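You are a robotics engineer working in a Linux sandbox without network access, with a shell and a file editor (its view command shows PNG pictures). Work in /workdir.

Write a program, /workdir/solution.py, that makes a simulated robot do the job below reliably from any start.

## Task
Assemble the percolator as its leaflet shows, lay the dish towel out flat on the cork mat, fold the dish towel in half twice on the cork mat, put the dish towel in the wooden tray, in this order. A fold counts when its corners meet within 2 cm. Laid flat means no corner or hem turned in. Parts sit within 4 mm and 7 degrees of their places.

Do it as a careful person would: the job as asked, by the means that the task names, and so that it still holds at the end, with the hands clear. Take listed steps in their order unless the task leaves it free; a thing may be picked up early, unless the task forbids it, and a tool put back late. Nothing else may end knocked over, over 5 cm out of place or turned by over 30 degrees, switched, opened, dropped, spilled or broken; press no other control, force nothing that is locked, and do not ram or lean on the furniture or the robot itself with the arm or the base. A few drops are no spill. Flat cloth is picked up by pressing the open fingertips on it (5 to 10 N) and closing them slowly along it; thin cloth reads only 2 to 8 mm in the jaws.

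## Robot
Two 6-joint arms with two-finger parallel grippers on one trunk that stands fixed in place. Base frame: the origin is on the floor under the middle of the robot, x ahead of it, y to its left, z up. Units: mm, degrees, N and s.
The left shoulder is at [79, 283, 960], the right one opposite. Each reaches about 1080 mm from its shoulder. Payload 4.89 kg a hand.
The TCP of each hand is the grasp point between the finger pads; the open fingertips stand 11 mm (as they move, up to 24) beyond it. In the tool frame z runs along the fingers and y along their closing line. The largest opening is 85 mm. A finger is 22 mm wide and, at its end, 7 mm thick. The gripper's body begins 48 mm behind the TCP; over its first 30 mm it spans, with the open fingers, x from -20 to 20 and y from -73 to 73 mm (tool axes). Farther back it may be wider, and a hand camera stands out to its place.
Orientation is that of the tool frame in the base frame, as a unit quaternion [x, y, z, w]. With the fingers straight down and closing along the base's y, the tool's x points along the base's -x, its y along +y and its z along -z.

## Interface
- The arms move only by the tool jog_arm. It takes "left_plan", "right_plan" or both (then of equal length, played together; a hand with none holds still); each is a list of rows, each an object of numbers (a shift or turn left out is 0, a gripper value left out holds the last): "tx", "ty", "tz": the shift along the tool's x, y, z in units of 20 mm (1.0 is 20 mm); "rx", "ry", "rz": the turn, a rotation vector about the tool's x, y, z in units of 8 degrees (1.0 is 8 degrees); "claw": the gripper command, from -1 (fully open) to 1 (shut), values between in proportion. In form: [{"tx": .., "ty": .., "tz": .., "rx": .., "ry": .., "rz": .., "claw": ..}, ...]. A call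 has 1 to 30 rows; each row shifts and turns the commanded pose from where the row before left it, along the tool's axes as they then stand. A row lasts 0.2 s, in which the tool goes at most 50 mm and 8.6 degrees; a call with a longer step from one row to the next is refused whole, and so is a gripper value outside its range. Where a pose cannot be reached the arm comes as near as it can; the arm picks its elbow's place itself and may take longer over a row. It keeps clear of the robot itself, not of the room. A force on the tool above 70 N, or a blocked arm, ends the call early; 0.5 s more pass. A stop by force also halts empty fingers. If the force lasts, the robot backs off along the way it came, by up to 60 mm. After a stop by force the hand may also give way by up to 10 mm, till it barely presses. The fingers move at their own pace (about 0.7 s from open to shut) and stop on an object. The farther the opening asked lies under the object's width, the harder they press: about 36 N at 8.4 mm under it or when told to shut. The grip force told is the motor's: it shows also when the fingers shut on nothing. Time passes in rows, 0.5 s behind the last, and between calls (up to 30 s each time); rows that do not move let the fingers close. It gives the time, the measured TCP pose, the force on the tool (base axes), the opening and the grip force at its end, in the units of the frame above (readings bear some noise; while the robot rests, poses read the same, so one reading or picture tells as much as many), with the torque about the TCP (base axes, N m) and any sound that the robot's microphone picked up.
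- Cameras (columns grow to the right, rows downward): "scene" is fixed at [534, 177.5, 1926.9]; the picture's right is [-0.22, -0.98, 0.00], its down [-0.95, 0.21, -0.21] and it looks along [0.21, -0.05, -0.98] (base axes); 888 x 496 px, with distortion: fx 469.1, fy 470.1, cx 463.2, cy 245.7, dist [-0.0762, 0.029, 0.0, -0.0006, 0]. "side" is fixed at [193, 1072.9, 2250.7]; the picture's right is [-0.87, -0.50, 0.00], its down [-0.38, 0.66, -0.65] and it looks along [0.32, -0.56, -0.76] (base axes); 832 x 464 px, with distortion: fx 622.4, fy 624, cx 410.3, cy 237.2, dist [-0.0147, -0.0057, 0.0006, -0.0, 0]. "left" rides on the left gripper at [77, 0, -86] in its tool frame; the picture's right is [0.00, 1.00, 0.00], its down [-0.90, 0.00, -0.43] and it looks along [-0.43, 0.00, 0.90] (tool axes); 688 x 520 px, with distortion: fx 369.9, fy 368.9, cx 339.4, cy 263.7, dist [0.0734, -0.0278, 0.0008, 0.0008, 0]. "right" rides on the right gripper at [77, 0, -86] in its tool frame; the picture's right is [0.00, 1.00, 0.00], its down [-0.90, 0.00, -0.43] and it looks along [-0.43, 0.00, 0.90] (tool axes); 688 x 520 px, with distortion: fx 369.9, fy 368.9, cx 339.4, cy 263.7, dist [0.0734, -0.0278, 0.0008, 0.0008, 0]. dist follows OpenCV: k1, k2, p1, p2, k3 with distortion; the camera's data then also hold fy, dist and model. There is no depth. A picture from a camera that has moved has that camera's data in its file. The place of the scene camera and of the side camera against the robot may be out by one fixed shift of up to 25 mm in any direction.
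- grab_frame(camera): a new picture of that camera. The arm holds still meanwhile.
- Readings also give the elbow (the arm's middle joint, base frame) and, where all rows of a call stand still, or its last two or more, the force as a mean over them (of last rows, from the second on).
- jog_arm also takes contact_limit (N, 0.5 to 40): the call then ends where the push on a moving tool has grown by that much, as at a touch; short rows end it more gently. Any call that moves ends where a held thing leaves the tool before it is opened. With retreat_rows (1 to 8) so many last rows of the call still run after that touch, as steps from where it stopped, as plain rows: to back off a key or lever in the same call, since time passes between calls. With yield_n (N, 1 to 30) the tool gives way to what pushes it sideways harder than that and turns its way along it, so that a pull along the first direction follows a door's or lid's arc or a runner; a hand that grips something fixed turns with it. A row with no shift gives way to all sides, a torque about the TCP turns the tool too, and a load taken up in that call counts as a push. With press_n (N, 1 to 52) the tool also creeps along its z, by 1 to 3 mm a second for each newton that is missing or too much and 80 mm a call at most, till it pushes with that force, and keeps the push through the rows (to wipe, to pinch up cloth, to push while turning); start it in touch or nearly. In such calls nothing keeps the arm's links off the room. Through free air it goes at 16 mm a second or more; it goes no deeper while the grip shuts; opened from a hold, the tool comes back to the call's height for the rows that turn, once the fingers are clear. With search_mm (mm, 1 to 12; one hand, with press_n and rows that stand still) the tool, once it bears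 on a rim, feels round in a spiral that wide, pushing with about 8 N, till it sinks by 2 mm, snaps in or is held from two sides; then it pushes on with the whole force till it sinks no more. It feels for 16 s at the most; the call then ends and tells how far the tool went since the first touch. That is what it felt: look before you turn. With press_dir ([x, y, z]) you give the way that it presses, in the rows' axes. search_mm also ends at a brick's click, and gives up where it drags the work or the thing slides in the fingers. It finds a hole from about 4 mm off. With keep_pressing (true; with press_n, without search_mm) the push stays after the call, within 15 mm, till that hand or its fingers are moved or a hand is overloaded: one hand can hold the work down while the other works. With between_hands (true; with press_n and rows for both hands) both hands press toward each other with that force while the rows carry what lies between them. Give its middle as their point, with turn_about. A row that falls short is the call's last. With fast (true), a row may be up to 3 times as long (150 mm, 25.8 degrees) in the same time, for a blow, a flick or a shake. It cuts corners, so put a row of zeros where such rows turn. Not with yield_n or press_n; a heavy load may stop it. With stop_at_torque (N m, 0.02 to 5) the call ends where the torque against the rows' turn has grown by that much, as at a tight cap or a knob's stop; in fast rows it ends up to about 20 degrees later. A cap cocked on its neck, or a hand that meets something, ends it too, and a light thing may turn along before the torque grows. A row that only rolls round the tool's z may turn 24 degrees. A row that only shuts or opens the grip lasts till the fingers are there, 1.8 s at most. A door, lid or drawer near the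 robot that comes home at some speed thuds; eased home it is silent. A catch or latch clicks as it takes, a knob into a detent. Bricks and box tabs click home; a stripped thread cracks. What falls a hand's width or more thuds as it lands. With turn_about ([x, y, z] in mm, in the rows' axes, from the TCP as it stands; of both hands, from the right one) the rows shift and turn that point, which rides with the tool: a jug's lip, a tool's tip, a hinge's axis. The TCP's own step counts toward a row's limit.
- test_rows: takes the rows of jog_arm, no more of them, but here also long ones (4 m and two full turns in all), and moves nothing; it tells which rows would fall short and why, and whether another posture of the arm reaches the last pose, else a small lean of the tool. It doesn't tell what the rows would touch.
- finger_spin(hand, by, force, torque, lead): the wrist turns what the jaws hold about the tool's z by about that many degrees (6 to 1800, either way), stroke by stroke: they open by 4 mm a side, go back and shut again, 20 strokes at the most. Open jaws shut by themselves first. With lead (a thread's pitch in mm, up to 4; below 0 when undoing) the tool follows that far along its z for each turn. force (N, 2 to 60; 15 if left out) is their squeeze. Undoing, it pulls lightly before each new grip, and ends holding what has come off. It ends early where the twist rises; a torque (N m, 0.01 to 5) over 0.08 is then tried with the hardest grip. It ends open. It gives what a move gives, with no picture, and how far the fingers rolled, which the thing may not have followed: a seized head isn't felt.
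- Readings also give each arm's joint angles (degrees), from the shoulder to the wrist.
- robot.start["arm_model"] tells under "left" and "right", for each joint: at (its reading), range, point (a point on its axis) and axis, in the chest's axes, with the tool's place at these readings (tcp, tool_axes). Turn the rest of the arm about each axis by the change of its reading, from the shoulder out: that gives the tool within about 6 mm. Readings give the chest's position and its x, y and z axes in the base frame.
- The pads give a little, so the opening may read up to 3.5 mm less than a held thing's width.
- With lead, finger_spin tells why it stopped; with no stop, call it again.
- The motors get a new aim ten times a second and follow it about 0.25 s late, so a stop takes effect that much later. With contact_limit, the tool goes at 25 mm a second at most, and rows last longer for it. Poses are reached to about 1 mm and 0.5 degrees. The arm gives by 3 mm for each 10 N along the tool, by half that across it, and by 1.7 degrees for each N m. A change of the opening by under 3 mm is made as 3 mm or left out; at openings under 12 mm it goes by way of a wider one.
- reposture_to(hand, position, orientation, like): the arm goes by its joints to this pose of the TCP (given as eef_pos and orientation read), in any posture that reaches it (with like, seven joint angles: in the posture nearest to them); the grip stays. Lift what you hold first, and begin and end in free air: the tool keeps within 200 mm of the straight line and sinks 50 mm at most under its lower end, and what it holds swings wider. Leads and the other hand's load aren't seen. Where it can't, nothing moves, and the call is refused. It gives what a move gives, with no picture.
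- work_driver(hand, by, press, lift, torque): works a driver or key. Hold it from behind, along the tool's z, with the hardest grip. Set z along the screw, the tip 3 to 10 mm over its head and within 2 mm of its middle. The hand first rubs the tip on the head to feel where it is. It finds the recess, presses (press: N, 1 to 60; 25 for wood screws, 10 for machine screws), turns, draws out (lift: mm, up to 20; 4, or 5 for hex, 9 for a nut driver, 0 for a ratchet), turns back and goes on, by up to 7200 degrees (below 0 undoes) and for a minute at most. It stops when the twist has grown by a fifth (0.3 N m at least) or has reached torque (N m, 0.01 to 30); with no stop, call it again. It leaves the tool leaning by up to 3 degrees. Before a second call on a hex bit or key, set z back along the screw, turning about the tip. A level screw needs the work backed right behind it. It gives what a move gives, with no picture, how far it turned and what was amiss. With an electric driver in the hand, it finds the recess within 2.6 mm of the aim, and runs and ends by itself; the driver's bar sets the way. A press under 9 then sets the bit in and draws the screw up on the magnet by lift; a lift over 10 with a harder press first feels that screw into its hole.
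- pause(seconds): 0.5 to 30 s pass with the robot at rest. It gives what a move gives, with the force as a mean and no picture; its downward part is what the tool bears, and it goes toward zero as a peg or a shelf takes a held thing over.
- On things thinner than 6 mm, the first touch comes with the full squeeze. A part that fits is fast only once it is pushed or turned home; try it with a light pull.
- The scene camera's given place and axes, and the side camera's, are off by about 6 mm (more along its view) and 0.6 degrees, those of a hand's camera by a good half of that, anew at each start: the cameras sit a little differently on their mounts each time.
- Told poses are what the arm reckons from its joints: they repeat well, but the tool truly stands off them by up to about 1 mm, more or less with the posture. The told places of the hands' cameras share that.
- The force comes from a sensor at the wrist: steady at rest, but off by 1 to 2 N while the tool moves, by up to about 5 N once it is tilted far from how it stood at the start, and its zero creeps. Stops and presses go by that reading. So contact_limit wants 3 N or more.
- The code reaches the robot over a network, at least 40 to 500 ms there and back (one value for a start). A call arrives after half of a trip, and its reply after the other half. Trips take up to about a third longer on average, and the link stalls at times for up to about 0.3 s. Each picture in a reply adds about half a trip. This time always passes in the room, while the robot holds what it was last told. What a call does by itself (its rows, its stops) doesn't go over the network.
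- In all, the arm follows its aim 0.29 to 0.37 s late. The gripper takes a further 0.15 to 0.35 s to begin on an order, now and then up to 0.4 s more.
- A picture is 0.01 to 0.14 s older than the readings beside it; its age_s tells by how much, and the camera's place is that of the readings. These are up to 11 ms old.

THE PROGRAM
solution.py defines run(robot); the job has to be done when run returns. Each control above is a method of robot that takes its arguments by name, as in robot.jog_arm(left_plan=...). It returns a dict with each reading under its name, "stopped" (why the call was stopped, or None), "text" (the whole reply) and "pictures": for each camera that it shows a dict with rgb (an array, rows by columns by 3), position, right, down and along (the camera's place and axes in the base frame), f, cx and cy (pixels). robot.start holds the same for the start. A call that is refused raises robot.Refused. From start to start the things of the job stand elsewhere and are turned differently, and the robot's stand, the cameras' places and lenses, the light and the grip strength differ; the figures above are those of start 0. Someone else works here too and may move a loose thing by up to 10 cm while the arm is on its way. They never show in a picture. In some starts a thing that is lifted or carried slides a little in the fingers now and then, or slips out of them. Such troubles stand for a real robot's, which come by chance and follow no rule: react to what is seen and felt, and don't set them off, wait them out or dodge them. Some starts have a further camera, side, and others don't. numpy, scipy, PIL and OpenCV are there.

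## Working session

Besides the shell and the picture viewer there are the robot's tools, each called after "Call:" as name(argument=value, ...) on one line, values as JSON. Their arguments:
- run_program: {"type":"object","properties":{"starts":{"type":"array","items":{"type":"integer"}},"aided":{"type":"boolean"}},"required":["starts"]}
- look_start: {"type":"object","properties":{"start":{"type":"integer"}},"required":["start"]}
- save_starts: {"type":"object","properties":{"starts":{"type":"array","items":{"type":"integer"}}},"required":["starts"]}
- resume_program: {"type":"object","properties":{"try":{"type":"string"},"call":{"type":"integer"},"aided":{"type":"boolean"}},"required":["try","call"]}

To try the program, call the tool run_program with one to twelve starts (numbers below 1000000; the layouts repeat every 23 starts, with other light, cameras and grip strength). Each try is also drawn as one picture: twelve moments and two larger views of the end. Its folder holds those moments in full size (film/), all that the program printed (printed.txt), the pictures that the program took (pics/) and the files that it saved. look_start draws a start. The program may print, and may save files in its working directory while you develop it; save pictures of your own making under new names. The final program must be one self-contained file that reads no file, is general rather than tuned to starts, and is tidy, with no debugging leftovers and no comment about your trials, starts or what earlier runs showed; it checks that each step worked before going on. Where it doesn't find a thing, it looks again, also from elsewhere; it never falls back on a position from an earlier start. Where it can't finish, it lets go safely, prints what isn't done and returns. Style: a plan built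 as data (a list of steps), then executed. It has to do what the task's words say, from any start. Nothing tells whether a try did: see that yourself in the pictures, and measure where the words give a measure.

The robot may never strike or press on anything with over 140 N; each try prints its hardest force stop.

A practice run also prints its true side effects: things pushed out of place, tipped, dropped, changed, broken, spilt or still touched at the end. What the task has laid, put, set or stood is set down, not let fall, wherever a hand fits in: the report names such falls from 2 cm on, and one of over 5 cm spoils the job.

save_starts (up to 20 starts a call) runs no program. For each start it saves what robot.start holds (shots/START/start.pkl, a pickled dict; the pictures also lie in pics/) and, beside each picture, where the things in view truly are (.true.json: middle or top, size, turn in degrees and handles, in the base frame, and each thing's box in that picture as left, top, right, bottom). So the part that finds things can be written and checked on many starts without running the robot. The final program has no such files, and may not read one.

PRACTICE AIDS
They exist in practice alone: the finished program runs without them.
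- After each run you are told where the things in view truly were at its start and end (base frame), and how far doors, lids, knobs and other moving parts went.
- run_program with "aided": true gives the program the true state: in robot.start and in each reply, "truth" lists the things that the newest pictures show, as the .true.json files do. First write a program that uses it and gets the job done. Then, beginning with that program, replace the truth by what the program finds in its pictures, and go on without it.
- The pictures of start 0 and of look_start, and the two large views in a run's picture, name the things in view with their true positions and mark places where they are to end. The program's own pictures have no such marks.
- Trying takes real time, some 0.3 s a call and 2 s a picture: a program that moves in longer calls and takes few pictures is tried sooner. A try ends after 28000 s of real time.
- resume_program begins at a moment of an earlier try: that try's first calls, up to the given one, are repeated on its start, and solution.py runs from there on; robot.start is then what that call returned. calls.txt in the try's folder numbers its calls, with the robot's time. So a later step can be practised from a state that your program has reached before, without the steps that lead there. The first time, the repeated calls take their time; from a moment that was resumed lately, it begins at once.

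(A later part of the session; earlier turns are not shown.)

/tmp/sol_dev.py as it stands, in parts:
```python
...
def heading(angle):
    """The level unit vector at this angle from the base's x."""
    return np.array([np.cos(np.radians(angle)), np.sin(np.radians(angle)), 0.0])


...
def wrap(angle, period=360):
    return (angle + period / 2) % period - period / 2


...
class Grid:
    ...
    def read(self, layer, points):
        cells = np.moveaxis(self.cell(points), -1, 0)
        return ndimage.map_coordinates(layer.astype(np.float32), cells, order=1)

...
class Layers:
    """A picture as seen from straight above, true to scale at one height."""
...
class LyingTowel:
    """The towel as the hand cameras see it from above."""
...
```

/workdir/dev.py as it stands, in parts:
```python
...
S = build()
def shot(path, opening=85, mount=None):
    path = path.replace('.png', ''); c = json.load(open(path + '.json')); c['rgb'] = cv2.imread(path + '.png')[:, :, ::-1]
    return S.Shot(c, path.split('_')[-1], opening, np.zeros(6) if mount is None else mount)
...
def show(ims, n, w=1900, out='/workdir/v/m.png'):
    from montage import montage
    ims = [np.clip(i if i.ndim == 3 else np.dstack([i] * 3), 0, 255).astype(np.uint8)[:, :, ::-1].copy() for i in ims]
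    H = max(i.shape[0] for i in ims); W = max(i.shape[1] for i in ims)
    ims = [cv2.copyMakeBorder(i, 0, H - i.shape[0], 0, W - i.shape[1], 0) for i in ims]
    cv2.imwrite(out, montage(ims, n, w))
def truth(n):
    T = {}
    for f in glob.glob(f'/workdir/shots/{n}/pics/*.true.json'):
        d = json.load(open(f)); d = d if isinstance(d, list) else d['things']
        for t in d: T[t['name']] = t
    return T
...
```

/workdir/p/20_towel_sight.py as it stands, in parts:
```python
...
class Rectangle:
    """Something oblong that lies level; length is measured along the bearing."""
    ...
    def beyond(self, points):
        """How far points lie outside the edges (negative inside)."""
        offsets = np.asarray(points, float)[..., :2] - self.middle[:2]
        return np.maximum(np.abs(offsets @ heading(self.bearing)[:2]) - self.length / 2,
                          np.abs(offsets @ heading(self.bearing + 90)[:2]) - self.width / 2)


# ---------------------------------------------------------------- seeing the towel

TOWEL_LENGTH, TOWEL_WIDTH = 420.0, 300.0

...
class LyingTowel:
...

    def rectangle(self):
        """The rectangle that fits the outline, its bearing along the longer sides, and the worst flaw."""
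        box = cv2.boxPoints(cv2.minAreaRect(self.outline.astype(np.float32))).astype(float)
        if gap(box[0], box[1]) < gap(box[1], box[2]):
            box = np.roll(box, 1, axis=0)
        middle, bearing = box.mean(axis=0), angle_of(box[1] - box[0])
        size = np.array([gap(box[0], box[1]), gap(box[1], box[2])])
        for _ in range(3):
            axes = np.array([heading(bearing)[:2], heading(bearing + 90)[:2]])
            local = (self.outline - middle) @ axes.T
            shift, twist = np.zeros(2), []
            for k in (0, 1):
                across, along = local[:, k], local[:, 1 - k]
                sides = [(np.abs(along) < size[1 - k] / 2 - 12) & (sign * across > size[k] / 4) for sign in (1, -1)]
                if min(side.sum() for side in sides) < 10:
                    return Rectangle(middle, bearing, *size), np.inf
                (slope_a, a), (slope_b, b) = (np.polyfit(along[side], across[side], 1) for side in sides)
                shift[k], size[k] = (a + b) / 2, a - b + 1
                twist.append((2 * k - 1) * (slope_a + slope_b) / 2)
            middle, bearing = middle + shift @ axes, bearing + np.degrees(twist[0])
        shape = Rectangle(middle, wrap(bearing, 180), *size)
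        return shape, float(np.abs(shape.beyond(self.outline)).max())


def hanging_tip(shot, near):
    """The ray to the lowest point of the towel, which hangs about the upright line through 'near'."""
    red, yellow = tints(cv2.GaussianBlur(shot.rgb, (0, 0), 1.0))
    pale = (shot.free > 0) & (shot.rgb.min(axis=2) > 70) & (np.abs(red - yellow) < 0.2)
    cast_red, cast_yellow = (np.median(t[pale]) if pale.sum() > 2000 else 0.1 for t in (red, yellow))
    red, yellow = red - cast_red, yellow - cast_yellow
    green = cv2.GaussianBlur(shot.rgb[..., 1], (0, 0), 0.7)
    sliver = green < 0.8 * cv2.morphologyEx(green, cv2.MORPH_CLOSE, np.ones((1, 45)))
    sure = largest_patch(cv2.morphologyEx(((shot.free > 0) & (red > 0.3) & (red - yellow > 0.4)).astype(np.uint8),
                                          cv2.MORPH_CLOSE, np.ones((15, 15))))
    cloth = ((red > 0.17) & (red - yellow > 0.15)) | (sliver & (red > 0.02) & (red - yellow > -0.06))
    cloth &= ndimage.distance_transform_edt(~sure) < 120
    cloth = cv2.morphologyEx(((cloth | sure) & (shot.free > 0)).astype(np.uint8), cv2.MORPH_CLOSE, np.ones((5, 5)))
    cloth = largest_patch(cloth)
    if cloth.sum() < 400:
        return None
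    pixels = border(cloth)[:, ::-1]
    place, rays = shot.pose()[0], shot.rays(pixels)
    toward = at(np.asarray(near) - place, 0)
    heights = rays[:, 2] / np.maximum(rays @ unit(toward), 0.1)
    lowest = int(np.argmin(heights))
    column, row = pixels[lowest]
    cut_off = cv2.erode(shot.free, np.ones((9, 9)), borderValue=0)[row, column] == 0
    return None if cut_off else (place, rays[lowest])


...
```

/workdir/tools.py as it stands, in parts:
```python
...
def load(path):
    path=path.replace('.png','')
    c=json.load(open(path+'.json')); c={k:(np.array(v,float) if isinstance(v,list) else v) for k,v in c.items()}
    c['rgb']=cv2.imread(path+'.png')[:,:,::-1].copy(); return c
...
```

```bash
cd /workdir && for f in e4 e5 e6 e7 e8; do echo "#### $f"; cat src/$f.py; done; ls runs; nproc; free -g
```

```text
#### e4
CAM_AT = np.array([77., 0, -86]); CAM_AX = np.array([-0.431, 0, 0.902])
def view(target, R, dist): return np.array(target) - R @ (CAM_AT + dist * CAM_AX), R
def run(robot):
    print('wall', time.time())
    b = Bot(robot)
    def T(n): return [t for t in b.last['truth'] if t['name'] == n][0]
    mat = np.array(T('cork mat')['top'])
    for yaw, pitch, d in [(0, 15, 330), (55, 0, 270), (0, -22, 270), (-55, 0, 270)]:
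        b.move(left=view(mat + [-60, 190, 0], down(yaw, pitch), d), right=view(mat + [-60, -190, 0], down(yaw, pitch), d))
        b.pic('left'); b.pic('right')
    b.move(left=view(mat + [-80, 420, 0], down(0, 12), 400), right=([550, -350, 1000], down()))
    b.pic('left')
    b.move(left=view(mat + [70, 420, 0], down(0, 12), 400))
    b.pic('left')
    pot = T('coffee pot'); a = np.radians(pot['yaw']); c = np.array(pot['centre'])
    pc = c[:2] - 11.5 * np.array([np.cos(a), np.sin(a)])
    b.move(left=view([pc[0], pc[1], 855], down(0, 0), 170)); b.pic('left')
    for name, w, depth, seat in [('pump stem', 7, 12, 871), ('coffee basket', 13, 12, 850), ('spreader plate', 15, 8, 862), ('coffee pot lid', 23, 12, 887)]:
        t = T(name); c = np.array(t['centre']); top = t['foot_top_z'][1]
        b.move(left=([c[0], c[1], 920], down(), w + 14))
        b.move(left=([c[0] + 10, c[1], top + 24 + 25], down())); b.pic('left')
        c = np.array(T(name)['centre'])
        b.move(left=([c[0], c[1], top + 24 + 10], down()))
        b.move(left=([c[0], c[1], top + 23 - depth], down()), opts=dict(contact_limit=6))
        b.grip(left=0 if w < 9 else w - 8)
        b.pic('left')
        h = top - 740
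        b.move(left=([c[0], c[1], 885 + h + 23 - depth], down()))
        print(T(name))
        b.move(left=([pc[0], pc[1], 885 + h + 23 - depth], down()))
        b.pic('left')
        if name == 'pump stem':
            b.move(left=([pc[0], pc[1], 862 + h + 23 - depth], down())); b.pic('left')
        b.move(left=([pc[0], pc[1], seat + 23 - depth - 6], down()), opts=dict(contact_limit=4))
        print(T(name))
        b.grip(left=w + 10)
        b.move(left=([pc[0], pc[1], 935], down()))
        b.pic('left')
        print(T(name), T('coffee pot'))
        if name == 'pump stem': pc = np.array(T(name)['centre'][:2])
    print('wall', time.time())
#### e5
def take_lowest(b, h, y0):
    s = SIDE[h]; R = aim(-35 * s, 85)
    b.pic(h); C = b.tt('look1'); p = C[np.argmin(C[:, 2])]
    b.move(**{h: (p + [0, 0, 16] - 110 * R[:, 2], R)})
    b.pic(h); C = b.tt('look2'); p = C[np.argmin(C[:, 2])]
    b.move(**{h: (p + [0, 0, 16] - 45 * R[:, 2], R)})
    b.pic(h); C = b.tt('look3'); p = C[np.argmin(C[:, 2])]
    b.move(**{h: (p + [0, 0, 16] - 6 * R[:, 2], R)})
    b.grip(**{h: 0}); b.pic(h); b.tt('gripped')
    return np.linalg.norm(b.pos('left') - b.pos('right'))
def lookpose(h, y0):
    s = SIDE[h]; return view([790, y0, 1000], aim(-35 * s, 68), 340)
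def run(robot):
    b = Bot(robot)
    my = b.thing('cork mat')['top'][1]; y0 = float(np.clip(my, -50, 40))
    C = b.tt(); c = np.array(b.thing('dish towel')['centre'])
    b.move(left=([560, y0 + 400, 1050], aim(-20, 20)), right=view(c, aim(20, 0), 330)); b.pic('right')
    e = np.array(b.thing('dish towel')['corners']); e = e[np.argmin(e[:, 0])]
    d = unit((c - e) * [1, 1, 0]); p = e + 35 * d
    az = np.degrees(np.arctan2(d[1], d[0]))
    b.move(right=([p[0], p[1], 800], aim(az, 0)), open=dict(right=65))
    b.move(right=([p[0], p[1], 750], None), opts=dict(contact_limit=4))
    b.pinch(['right'], 65)
    X = 790
    b.move(right=[([p[0], p[1], 900], None), ([X, y0, 1400], hold('right', 60, 25))], left=[(None, None), lookpose('left', y0)], ramp=6, tail=2)
    b.pic('scene')
    L = take_lowest(b, 'left', y0); log('L', L)
    d = min(0.8 * L, 330)
    b.move(left=[([X, y0 + d / 2, 1150], hold('left', 70, -30)), ([X, y0 + 20, 1150], hold('left', 60, -25))], right=[([X, y0 - d / 2, 1150], hold('right', 60, 30)), ([X, y0 + 20 - 0.7 * d, 1150 - 0.7 * d], hold('right', 50, 30))])
    b.grip(right=85); b.tt('swapped')
    b.move(left=([X, y0, 1400], hold('left', 60, -25)), right=lookpose('right', y0), ramp=6, tail=2)
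    b.pic('scene')
    L = take_lowest(b, 'right', y0); log('L', L)
    b.move(left=[([X + 30, y0 + 170, 1200], hold('left', 65, -15)), ([900, y0 + L / 2, 1050], hold('left', 50))], right=[([X + 30, y0 - 170, 1050], hold('right', 70, 15)), ([900, y0 - L / 2, 1050], hold('right', 50))], ramp=3)
    b.tt('diag'); b.pic('left'); b.pic('right'); b.pic('side') if 'side' in robot.start['pictures'] else None
    b.move(left=[([950, y0 + L / 2, 1000], None), ([650, y0 + L / 2, 775], hold('left', 35))], right=[([950, y0 - L / 2, 1000], None), ([650, y0 - L / 2, 775], hold('right', 35))], ramp=2, step=35)
    b.tt('diag laid'); b.pic('scene')
    b.grip(right=35)
    b.move(right=[([620, y0 - L / 2 - 30, 830], None), view([820, y0 - 50, 744], aim(30, 0), 330)])
    b.pic('right'); C = b.tt('released')
    A = np.argmin(np.linalg.norm(C - b.pos('left'), axis=1)); k = max([(A + 1) % 4, (A + 3) % 4], key=lambda i: np.linalg.norm(C[i] - C[A]))
    e1 = unit((C[A] - C[k]) * [1, 1, 0]); e2 = np.cross(UP, e1)
    p = C[k] + 16 * e1 + 30 * e2
    az = np.degrees(np.arctan2(-e2[1], -e2[0]))
    log('stretch', stretch('right', p + [0, 0, 50], hold('right', 0, az)), az)
    b.move(right=([p[0], p[1], 785], hold('right', 0, az)), open=dict(right=36)); b.pic('right')
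    b.move(right=([p[0], p[1], 755], None), opts=dict(contact_limit=4))
    b.pinch(['right'], 36); b.pic('right')
    E = 400 - 16 - 14
    b.move(left=[([700, y0 + 200, 860], None), ([900, y0 + E / 2, 1120], hold('left', 40))], right=[([p[0] - 20, p[1] - 20, 860], None), ([900, y0 - E / 2, 1120], hold('right', 40))], ramp=3, tail=3)
    b.tt('edge'); b.pic('side') if 'side' in robot.start['pictures'] else None
    b.move(left=[([990, y0 + E / 2, 1065], None), ([660, y0 + E / 2, 775], hold('left', 35))], right=[([990, y0 - E / 2, 1065], None), ([660, y0 - E / 2, 775], hold('right', 35))], ramp=2, step=35)
    b.tt('laid'); b.pic('left'); b.pic('right')
    b.grip(right=30, left=30)
    b.move(left=[([630, y0 + E / 2 + 10, 810], None), view([780, y0 + 150, 744], aim(-10, -5), 400)], right=[([630, y0 - E / 2 - 10, 810], None), view([780, y0 - 150, 744], aim(10, -5), 400)])
    b.pic('left'); b.pic('right'); b.pic('scene'); b.tt('end')
#### e6
def run(robot):
    b = Bot(robot); y0 = 30
    b.pause(0.5)
    Q = rect(b); P = {h: Q[h][1] for h in SIDE}
    e = unit((P['left'] - P['right']) * [1, 1, 0]); n = np.cross(e, UP)
    G = pinch_pair(b, P, n); E = 420 - 32 + 2
    b.move(**both(lambda h, s: [(G[h] + [-20, 0, 80], None), ([640, y0 + s * E / 2, 1060], hold(h, 0))]), ramp=3, tail=1)
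    b.tt('hang'); assert not b.last['stopped']
    b.move(**both(lambda h, s: [([600, y0 + s * E / 2, 1035], None), ([860, y0 + s * E / 2, 815], hold(h, 0 if s > 0 else 25)), ([915, y0 + s * E / 2, 792 if s > 0 else 784], None)]), ramp=2, step=35)
    b.tt('laid'); b.pic('left'); b.pic('right')
    b.grip(left=50, right=40); b.tt('opened'); b.pic('left'); b.pic('right')
    b.move(**both(lambda h, s: (b.pos(h) + [0, 0, 40], None))); b.pic('left'); b.pic('right'); b.tt('up')
    Q = rect(b); P = {h: Q[h][0] for h in SIDE}
    e = unit((P['left'] - P['right']) * [1, 1, 0]); n = -np.cross(e, UP)
    G = pinch_pair(b, P, n, tail=10)
    b.move(**both(lambda h, s: (b.pos(h) + [-30, 0, 8], None)), step=15); b.tt('dragged')
    b.move(**both(lambda h, s: (b.pos(h) + [0, 0, -8 if s > 0 else 8], None)))
    b.move(**both(lambda h, s: (b.pos(h) + [-20 if s > 0 else 0, 0, 0], None)), step=5, open=dict(left=40, right=40)); b.tt('opened'); b.pic('left'); b.pic('right')
    b.move(**both(lambda h, s: (b.pos(h) + [0, 0, 40], None))); b.pic('left'); b.pic('right')
    overview(b, y0)
    fold1(b, y0)
    fold2(b, y0)
#### e7
def run(robot):
    b = Bot(robot); y0 = 30
    b.pause(0.5)
    for w0, tails, force, nrow in [(36, (4, 8), 7, 6), (46, (0, 4), 7, 8), (36, (10, 1), 9, 10), (28, (10, 14), 7, 6)]:
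        Q = rect(b); P = {h: Q[h][1] for h in SIDE}
        e = unit((P['left'] - P['right']) * [1, 1, 0]); n = np.cross(e, UP); az = yaw_of(n)
        G = {h: P[h] - SIDE[h] * 16 * e - (t + w0 / 2) * n for h, t in zip(SIDE, tails)}
        log('TRY', w0, tails, force, nrow)
        b.move(**{h: ([G[h][0], G[h][1], 800], hold(h, 0, az)) for h in SIDE}, open=dict(left=w0, right=w0))
        b.move(**{h: ([G[h][0], G[h][1], 771], hold(h, 0, az)) for h in SIDE})
        b.pinch(list(SIDE), w0, n=nrow, force=force); log(b.last['text'][:60].replace('\n', ' '), {k: v for k, v in b.last.items() if k not in ('text', 'truth', 'pictures') and 'joint' not in k and 'chest' not in k and 'elbow' not in k and 'orient' not in k and 'moment' not in k}); b.pic('left'); b.pic('right'); b.tt('pinched')
        b.move(**both(lambda h, s: (b.pos(h) + [0, 0, 40], None))); b.tt('lifted')
        b.move(**both(lambda h, s: (b.pos(h) + [0, 0, -36], None)))
        b.grip(left=w0, right=w0)
        b.move(**both(lambda h, s: (b.pos(h) + [0, 0, 30], None))); b.pic('left'); b.pic('right')
    b.tt()
#### e8
def dirv(a): return np.array([np.cos(np.radians(a)), np.sin(np.radians(a)), 0])
def lean(R, toward, deg):
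    """lean the tool so that its wrist moves along 'toward'"""
    return Rot.from_rotvec(np.cross(UP, unit(toward)) * deg, degrees=True).as_matrix() @ R
def pair(c, ang, sep, z, toward=None, tilt=0):
    out = {}
    for h, s in SIDE.items():
        R = hold(h, 0, ang - 90)
        if tilt: R = lean(R, toward, tilt)
        p = np.array([c[0], c[1], z]) + s * sep / 2 * dirv(ang)
        out[h] = (p, R)
    return out
def seq(*ps): return {h: [p[h] for p in ps] for h in SIDE}
def fold(b, c, ang, sep, half, ang2, go, centre, w0=40, t0=0):
    back = dirv(ang + 180)
    b.move(**pair(c, ang, sep, 830, back, t0), open=dict(left=w0, right=w0), step=40)
    for h in SIDE: log('stretch', h, stretch(h, *pair(c, ang, sep, 830)[h]))
    b.pic('left'); b.pic('right')
    b.move(**pair(c + back * 24 * np.sin(np.radians(t0)), ang, sep, 770.5 + t0 * .1, back, t0))
    b.pinch(list(SIDE), w0, force=8); b.tt('pinched'); b.pic('left'); b.pic('right')
    top = 744 + half + 45 - w0 * .3
    d = dirv(go); start = np.array([centre[0], centre[1], 0]) - d * half / 2
    c1 = np.array([c[0] - 20, c[1]])
    b.move(**seq(pair(c1, ang, sep + 1, 744 + half * .6, back, t0), pair(c1 - [25, 0], ang, sep + 1, top, back, t0), pair((c1 + start[:2]) / 2 - [12, 0], (ang + ang2) / 2, sep + 1, top, d, 12), pair(start - d * 15, ang2, sep + 1, top, d, 25)), ramp=3, tail=2, step=30); b.tt('hang')
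    b.move(**seq(pair(start + d * 25, ang2, sep + 1, 744 + half - 5, d, 25), pair(start + d * (half - 30), ang2, sep + 1, 790, d, 35), pair(start + d * half, ang2, sep + 1, 772, d, 40)), ramp=2, step=30)
    b.tt('laid'); b.pic('left'); b.pic('right')
    b.move(**both(lambda h, s: (b.pos(h) + [0, 0, 5], None)), open=dict(left=24, right=24), tail=2); b.tt('opened')
    b.move(**both(lambda h, s: [(b.pos(h) + d * 25 + [0, 0, 10], None), (b.pos(h) + d * 40 + [0, 0, 70], None)]))
def run(robot):
    b = Bot(robot); y0 = 30
    b.pause(0.5)
    C = b.tt(); c = C.mean(0)
    e = unit((C[C[:, 0] > c[0]].mean(0) - C[C[:, 0] < c[0]].mean(0)) * [1, 1, 0]); ang = yaw_of(e)
    b.move(**seq(pair([720, y0], 90, 340, 950), pair([750, y0], 45, 300, 930), pair(c, ang, 225, 860)))
    fold(b, c, ang, 250, 210, 60, 150, [790, y0], t0=10)
    overview(b, y0)
    C = b.tt(); m = C.mean(0); u = C @ dirv(60); e = unit((C[u > u.mean()].mean(0) - C[u < u.mean()].mean(0)) * [1, 1, 0]); ang = yaw_of(e) + 90
    c = m + dirv(ang) * 104
    b.move(**pair(c, ang, 220, 900))
    fold(b, c, ang, 165, 150, 90, 180, [760, y0 - 40], w0=76)
    overview(b, y0)
    b.move(left=([560, y0 + 380, 1050], None), right=([700, y0 - 40, 900], aim(0)))
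    carry(b, 180, 90, 66, [790, 40 - 423], -90, 0)
    carry(b, -90, 0, 46, [790, 0], 180, 90)
    carry(b, 180, 90, 80, [790, 40 - 423], -90, 0)
def carry(b, side, roll, w0, to, go, roll2):
    t = b.thing('dish towel'); log(t['corners'])
    Q = np.array(t['corners'], float); near = Q[np.argsort(-Q @ dirv(side))[:2]]
    n = np.cross(unit((near[1] - near[0]) * [1, 1, 0]), UP); n *= np.sign(n @ dirv(side)); off = (yaw_of(n) - side + 180) % 360 - 180
    g = np.array([*near.mean(0)[:2], 0]) - n * (w0 / 2 + 10)
    b.move(right=(g + [0, 0, 860], aim(off, 0, roll)), open=dict(right=w0)); b.pic('right')
    b.move(right=(g + [0, 0, 775], None))
    b.pinch(['right'], w0, force=9); b.tt('pinched'); b.pic('right')
    hang = 150 - 10 - w0
    b.move(right=[(g - n * hang * .3 + [0, 0, 768 + hang * .7], None), (g - n * hang * .8 + [0, 0, 820 + hang], None)], ramp=2, step=25, tail=1); b.tt('hang'); b.pic('left')
    d = dirv(go); R = aim(0, 0, roll2); c = np.array([*to, 0])
    b.move(right=(c - d * 70 + [0, 0, 820 + hang], R), ramp=4, step=30, tail=2); b.tt('over tray'); b.pic('right')
    e = c + d * (hang - 60)
    b.move(right=[(c - d * 70 + [0, 0, 785 + hang], R), (e - d * 15 + [0, 0, 790], R), (e + [0, 0, 775], R)], ramp=2, step=20); b.tt('laid'); b.pic('right')
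    n = int(w0 / 8)
    b.move(right=[(b.pos('right') + d * 1, None)], tail=0)
    rows = [dict(claw=claw(13 + (w0 - 13) * (k + 1) / n), ty=float((R.T @ d)[1] * w0 / 2 / n / 20), tz=0.012 * k) for k in range(n)] + [dict(tx=0.0)] * 2
    b.jog('spread', right_plan=rows); b.tt('opened'); b.pic('right')
    b.move(right=(b.pos('right') + [0, 0, 70], None)); b.pic('right')
    b.move(right=view([*to, 746], aim(0, -5), 350), open=dict(right=85)); b.pic('right'); b.tt('end')
003_start0
004_start0
005_start0
006_start1
006_start19
006_start22
006_start6
007_start1
007_start19
007_start20
007_start3
007_start6
007_start8
008_start3
009_start3
010_start3
011_start3
012_start3
013_start3
014_start3
2
               total        used        free      shared  buff/cache   available
Mem:               3           0           3           0           0           3
Swap:              0           0           0
```

View /workdir/start0/pics/000_scene.png

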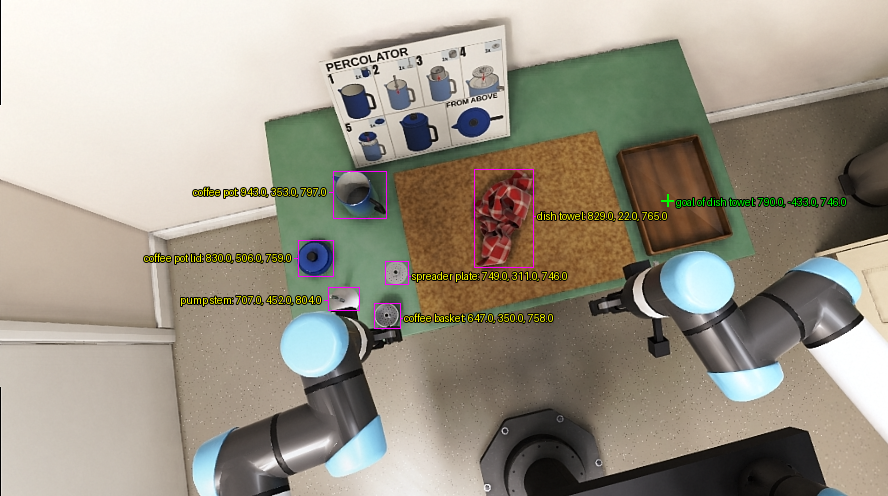

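View /workdir/start0/pics/000_side.png

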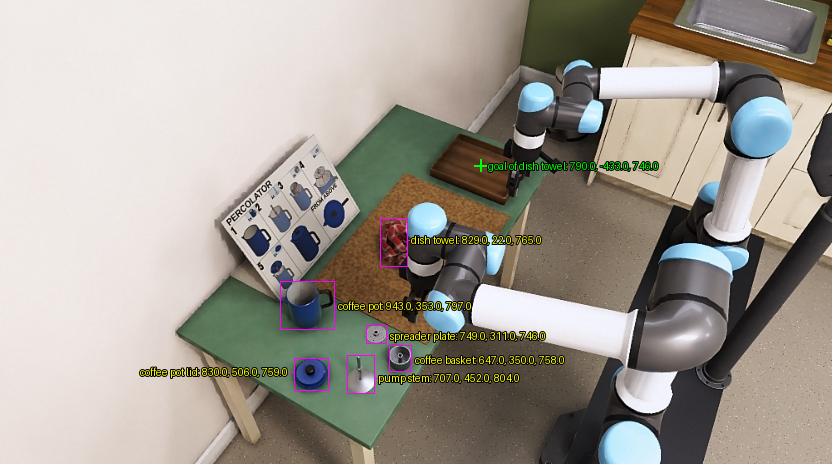

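```bash
cd /workdir && python3 -c "
import pickle
s=pickle.load(open('shots/0/start.pkl','rb'))
for h in ('left','right'):
    print([ (j['at'],j['range']) for j in s['arm_model'][h]['joints']] if 'joints' in s['arm_model'][h] else s['arm_model'][h])
print(s.keys())
"; grep -h "towel" runs/011_start3/log.txt | sed 's/, /,/g' | cut -c1-140 | tail -14; grep -h "towel end" runs/007*/log.txt | sed 's/, /,/g'; python3 -c "
import dev; print(dev.truth(0)['dish towel'])"
```

```text
{'at': [-7.86, 2.86, 0.0, 97.79, 100.66, 90.01, -7.84], 'range': [[-170.0, 170.0], [-95.0, 112.0], [0.0, 0.0], [2.0, 164.0], [-66.0, 273.0], [-170.0, 170.0], [-175.0, 175.0]], 'point': [[60.0, 420.0, 0.0], [78.9, 283.3, 0.0], [78.9, 283.3, 0.0], [82.0, 416.0, 424.5], [463.6, 468.6, 352.0], [481.0, 342.8, 352.0], [580.0, 356.5, 252.0]], 'axis': [[0.0, 0.0, -1.0], [-0.1367, 0.9906, 0.0], [0.0, 0.0, 0.0], [-0.1367, 0.9906, 0.0], [0.1367, -0.9906, 0.0], [0.9906, 0.1367, 0.0], [0.0, -0.0001, 1.0]], 'slides': [False, False, False, False, False, False, False], 'tcp': [580.0, 356.5, 109.9], 'tool_axes': [[-1.0, -0.0004, 0.0], [-0.0004, 1.0, 0.0001], [0.0, 0.0001, -1.0]]}
{'at': [18.66, 10.08, 0.0, 89.31, 99.42, 89.97, 18.67], 'range': [[-170.0, 170.0], [-95.0, 112.0], [0.0, 0.0], [2.0, 164.0], [-66.0, 273.0], [-170.0, 170.0], [-175.0, 175.0]], 'point': [[60.0, -420.0, 0.0], [15.8, -289.3, 0.0], [15.8, -289.3, 0.0], [128.2, -389.6, 418.4], [494.6, -265.8, 354.5], [454.0, -145.5, 354.5], [548.8, -113.4, 254.6]], 'axis': [[0.0, 0.0, 1.0], [-0.32, 0.9474, 0.0], [0.0, 0.0, 0.0], [-0.32, 0.9474, 0.0], [0.32, -0.9474, 0.0], [-0.9474, -0.32, -0.0006], [0.0004, 0.0007, -1.0]], 'slides': [False, False, False, False, False, False, False], 'tcp': [548.8, -113.3, 112.5], 'tool_axes': [[-1.0, 0.0001, -0.0004], [0.0001,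 1.0, 0.0007], [0.0004, 0.0007, -1.0]]}
dict_keys(['stopped', 'text', 'time_s', 'left_eef_pos', 'left_orientation', 'left_ft_force', 'left_moment', 'left_width', 'left_grasp_force', 'left_joint angles', 'left_elbow', 'right_eef_pos', 'right_orientation', 'right_ft_force', 'right_moment', 'right_width', 'right_grasp_force', 'right_joint angles', 'right_elbow', 'chest position', 'chest axes', 'pictures', 'arm_model'])
   towel over [[921,-176,745],[636,-175,745],[620,234,746],[914,235,745]] 0.97 754.0
   towel  [[921,-176,745],[636,-175,745],[620,234,746],[914,235,745]] 0.97 754.0
   towel pinched [[906,-178,745],[651,-178,745],[638,238,746],[897,237,745]] 0.88 766.0
   towel hang1 [[835,-180,760],[834,-172,758],[831,239,755],[835,233,756]] 0.07 902.0
   towel laid1 [[803,-178,745],[806,-172,745],[806,240,745],[808,233,749]] 0.5 764.0
   towel opened [[804,-180,745],[806,-174,745],[806,236,745],[808,229,749]] 0.49 760.0
   towel over [[804,-180,745],[806,-174,745],[806,236,745],[808,229,749]] 0.49 754.0
   towel  [[804,-180,745],[806,-174,745],[806,236,745],[808,229,749]] 0.49 754.0
   towel pinched2 [[804,-152,745],[807,-146,745],[804,213,745],[806,202,750]] 0.43 778.0
   towel hang2 [[806,1,774],[808,2,777],[842,38,780],[839,55,791]] 0.07 983.0
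   towel hang2 [[873,39,774],[872,41,776],[883,83,780],[864,101,792]] 0.07 983.0
   towel laid2 [[851,80,749],[844,85,749],[835,110,746],[808,116,745]] 0.25 778.0
   towel opened [[854,79,751],[847,85,749],[841,110,750],[819,115,745]] 0.26 778.0
   towel over [[854,79,751],[847,85,749],[841,110,750],[819,115,745]] 0.26 778.0
   towel end [[890,-236,745],[699,-205,750],[649,187,754],[800,-62,754]] 0.41 768.0
   towel end [[928,-245,745],[690,-255,753],[671,152,745],[865,165,745]] 0.8 769.0
   towel end [[894,-265,745],[755,-251,752],[675,152,745],[819,-33,746]] 0.41 763.0
   towel end [[929,-162,745],[633,-163,745],[614,224,766],[873,250,745]] 0.91 770.0
   towel end [[926,-159,746],[690,-163,751],[685,241,745],[868,253,745]] 0.78 766.0
   towel end [[843,35,745],[663,36,747],[689,212,1003],[778,216,880]] 0.21 1077.0
{'name': 'dish towel', 'centre': [829.0, 22.0, 765.0], 'corners': [[914.0, -83.0, 745.0], [949.0, -56.0, 747.0], [726.0, 111.0, 750.0], [711.0, 49.0, 758.0]], 'top_z': 812.0, 'own_corners': [[726.0, 111.0, 750.0], [790.0, 33.0, 745.0], [949.0, -56.0, 747.0], [806.0, -34.0, 760.0]], 'lies_open': 0.2, 'box': [20, 277, 140, 423]}
```

```bash
cd /workdir && python3 - <<'E'
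import re
s=open('p/20_towel_sight.py').read()
a=s.index('    def rectangle(self):'); b=s.index('def hanging_tip')
s=s[:a]+'''    def rectangle(self):
        """The rectangle that fits the outline best, its bearing along the longer sides."""
        middle, size, bearing = cv2.minAreaRect(self.outline.astype(np.float32))
        fit = least_squares(lambda v: Rectangle(v[:2], *v[2:]).beyond(self.outline), [*middle, bearing, *size],
                            loss="soft_l1", f_scale=2)
        bearing, length, width = fit.x[2:] + [0, 1, 1]
        if length < width:
            bearing, length, width = bearing + 90, width, length
        return Rectangle(fit.x[:2], wrap(bearing, 180), length, width)

    def flaw(self, shape):
        """How far the outline strays from a rectangle, at its worst side or corner."""
        missing = max(np.linalg.norm(self.outline - corner, axis=1).min() for corner in shape.corners())
        return float(max(missing, np.abs(shape.beyond(self.outline)).max()))


'''+s[b:]
s=s.replace('''                          np.abs(offsets @ heading(self.bearing + 90)[:2]) - self.width / 2)
''','''                          np.abs(offsets @ heading(self.bearing + 90)[:2]) - self.width / 2)

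    def corners(self):
        along, across = heading(self.bearing)[:2] * self.length / 2, heading(self.bearing + 90)[:2] * self.width / 2
        return self.middle[:2] + np.array([along + across, across - along, -along - across, along - across])
''')
open('p/20_towel_sight.py','w').write(s)
E
grep -n "over\|pic" runs/011_start3/log.txt | cut -c1-80 | tail -32 | head -12; ls runs/011_start3/pics | tail -30 | tr '\n' ' '; ls runs/007_start1/pics | tr '\n' ' '
```

```text
26:20 pic left
27:21 pic right
30:24 pic left
31:25 pic right
38:29 pic left
39:30 pic right
41:32 pic left
42:33 pic right
44:35 pic left
45:36 pic right
46:   towel over [[921, -176, 745], [636, -175, 745], [620, 234, 746], [914, 235
49:38 pic left
120_left.json 120_left.png 121_right.json 121_right.png 125_left.json 125_left.png 126_right.json 126_right.png 128_left.json 128_left.png 129_right.json 129_right.png 131_right.json 131_right.png 136_right.json 136_right.png 138_left.json 138_left.png 139_scene.json 139_scene.png 141_left.json 141_left.png 143_right.json 143_right.png 147_right.json 147_right.png 149_left.json 149_left.png 150_right.json 150_right.png 000_left.json 000_left.png 000_right.json 000_right.png 000_scene.json 000_scene.png 000_side.json 000_side.png 002_right.json 002_right.png 010_scene.json 010_scene.png 011_left.json 011_left.png 013_left.json 013_left.png 015_left.json 015_left.png 019_left.json 019_left.png 024_scene.json 024_scene.png 025_right.json 025_right.png 027_right.json 027_right.png 029_right.json 029_right.png 033_right.json 033_right.png 035_left.json 035_left.png 036_right.json 036_right.png 037_side.json 037_side.png 040_scene.json 040_scene.png 043_right.json 043_right.png 046_right.json 046_right.png 050_right.json 050_right.png 052_side.json 052_side.png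 055_left.json 055_left.png 056_right.json 056_right.png 060_left.json 060_left.png 061_right.json 061_right.png 062_scene.json 062_scene.png 
```

```bash
cd /workdir && cat > t_flat.py <<'E'
from dev import *
def pair(run,a,b): return [shot(f'runs/{run}/pics/{a:03d}_left'),shot(f'runs/{run}/pics/{b:03d}_right')]
ims=[]
for run,a,b,y in [('011_start3',120,121,30),('007_start1',60,61,-10)]:
    sh=pair(run,a,b); T=S.LyingTowel(sh,[780,y],746,half=(200,270)); r=T.rectangle(); print(r,T.flaw(r),T.area/126000)
    for s in sh: ims.append(S.Layers(s,T.grid,746).colours[::-1,::-1])
show(ims,2,1500)
E
ls runs/011_start3/pics/*.png | sed 's/.*\///' | tr '\n' ' ' | cut -c1-900; python3 t_flat.py
```

```text
066_scene.png 069_left.png 070_right.png 075_left.png 076_right.png 080_left.png 081_right.png 083_left.png 084_right.png 086_left.png 087_right.png 090_left.png 091_right.png 095_left.png 096_right.png 100_left.png 101_right.png 104_left.png 105_right.png 107_left.png 108_right.png 111_left.png 112_right.png 116_left.png 117_right.png 120_left.png 121_right.png 125_left.png 126_right.png 128_left.png 129_right.png 131_right.png 136_right.png 138_left.png 139_scene.png 141_left.png 143_right.png 147_right.png 149_left.png 150_right.png Traceback (most recent call last):
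  File "/workdir/t_flat.py", line 5, in <module>
    sh=pair(run,a,b); T=S.LyingTowel(sh,[780,y],746,half=(200,270)); r=T.rectangle(); print(r,T.flaw(r),T.area/126000)
                        ~~~~~~~~~~~~^^^^^^^^^^^^^^^^^^^^^^^^^^^^^^^
  File "/tmp/sol_dev.py", line 383, in __init__
    raise Trouble("the towel is not in view")
sol.Trouble: the towel is not in view
```

View /workdir/v/m.png

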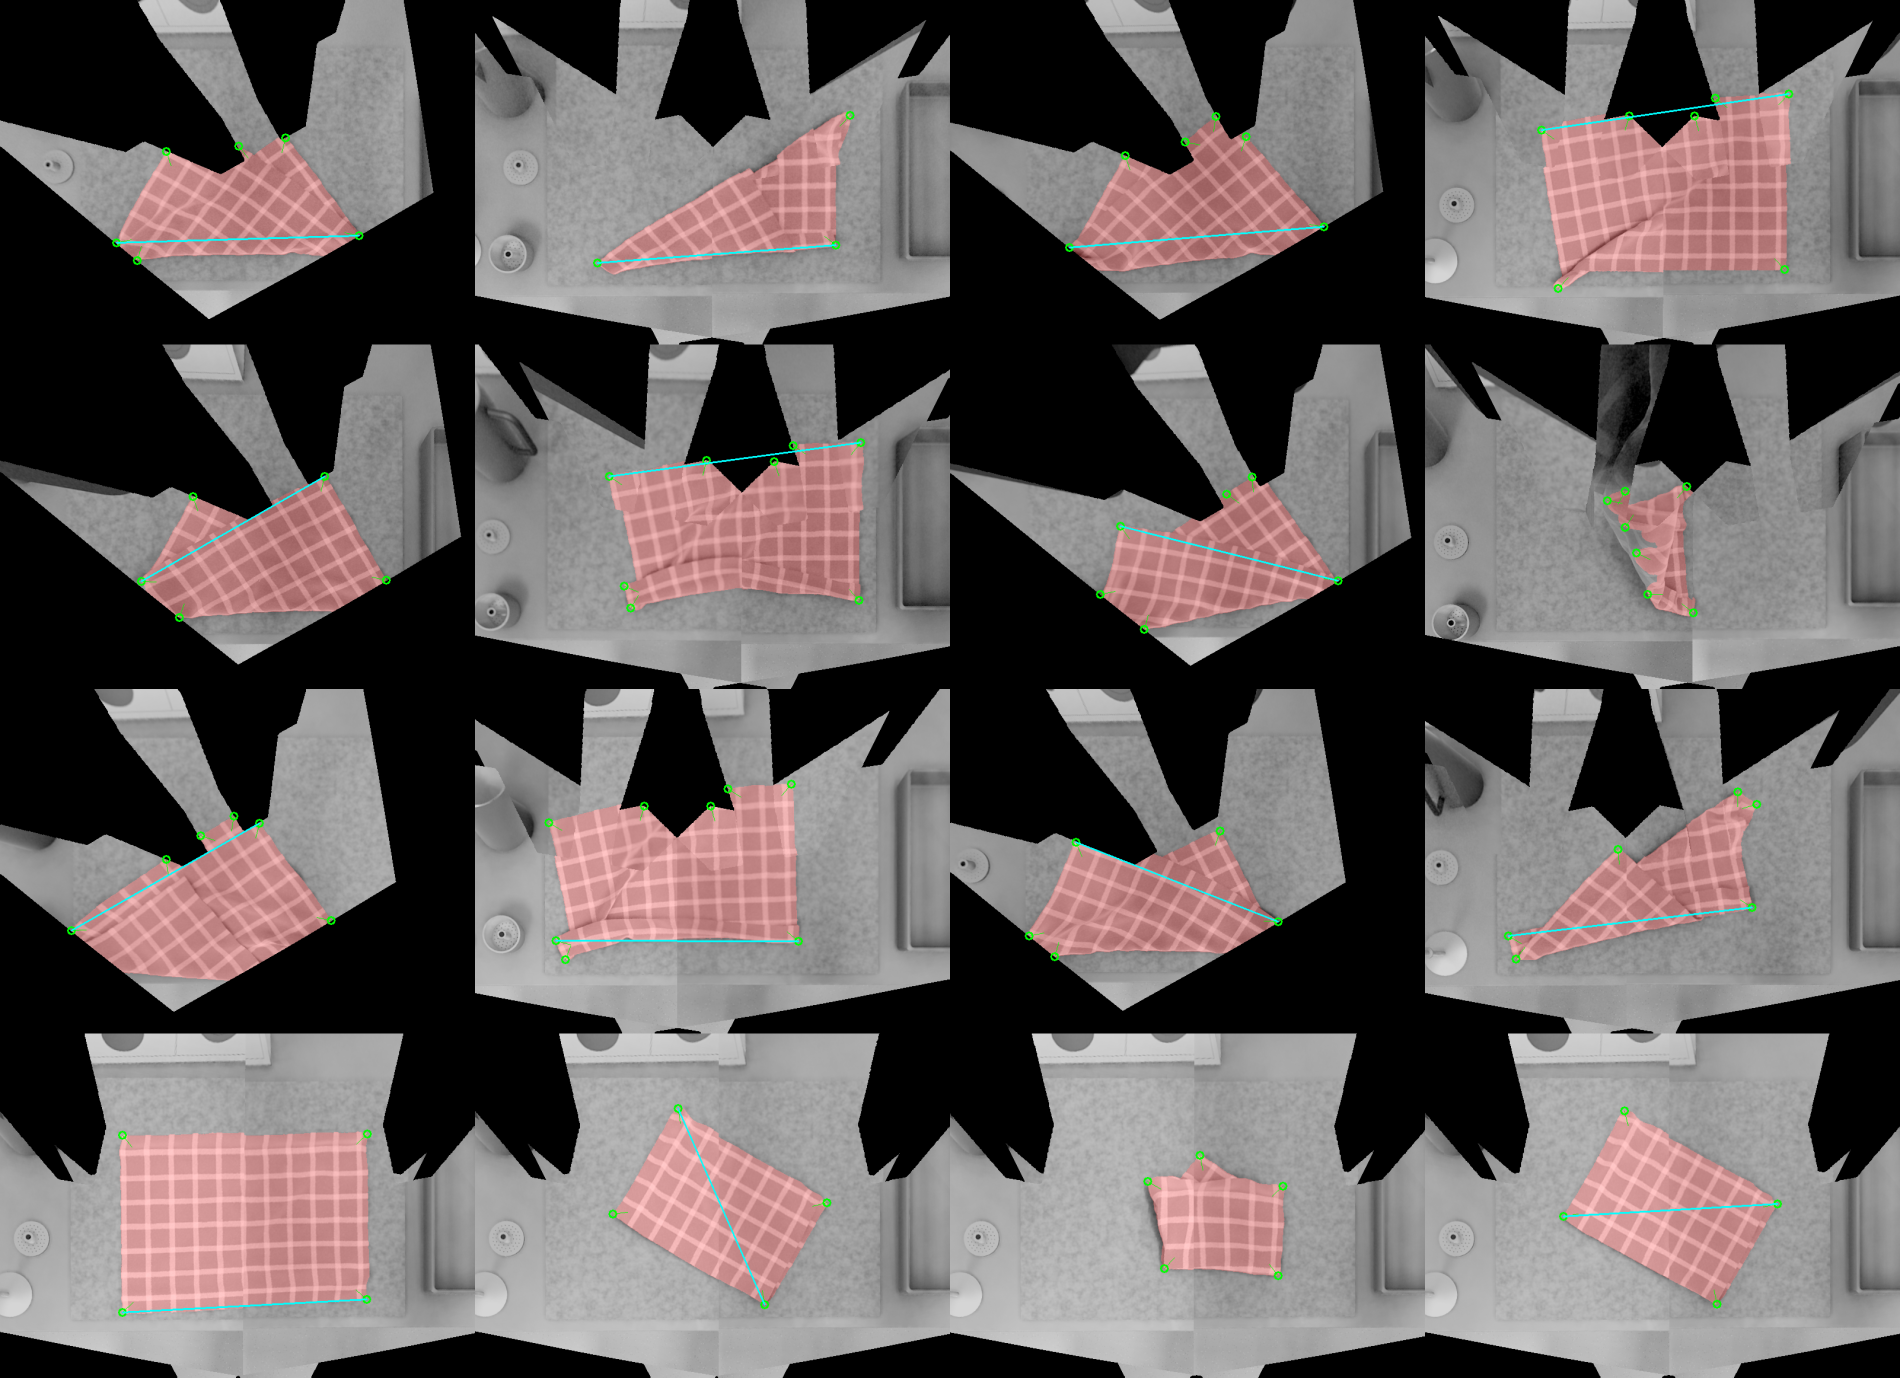

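```bash
cd /workdir && sed -i "s/('011_start3',120,121,30)/('011_start3',116,117,30)/; s/('007_start1',60,61,-10)/('007_start19',60,61,-10)/" t_flat.py && python3 t_flat.py
```

```text
Rectangle(middle=array([ 775.57, -156.9 ]), bearing=np.float64(0.521822998784387), length=np.float64(230.26838331424992), width=np.float64(40.282394777812755)) 21.383623576223023 0.05750793650793651
Rectangle(middle=array([776.81, -49.31]), bearing=np.float64(-85.49087513952202), length=np.float64(401.2881605173351), width=np.float64(226.29251700867462)) 71.45326409522087 0.7363492063492063
```

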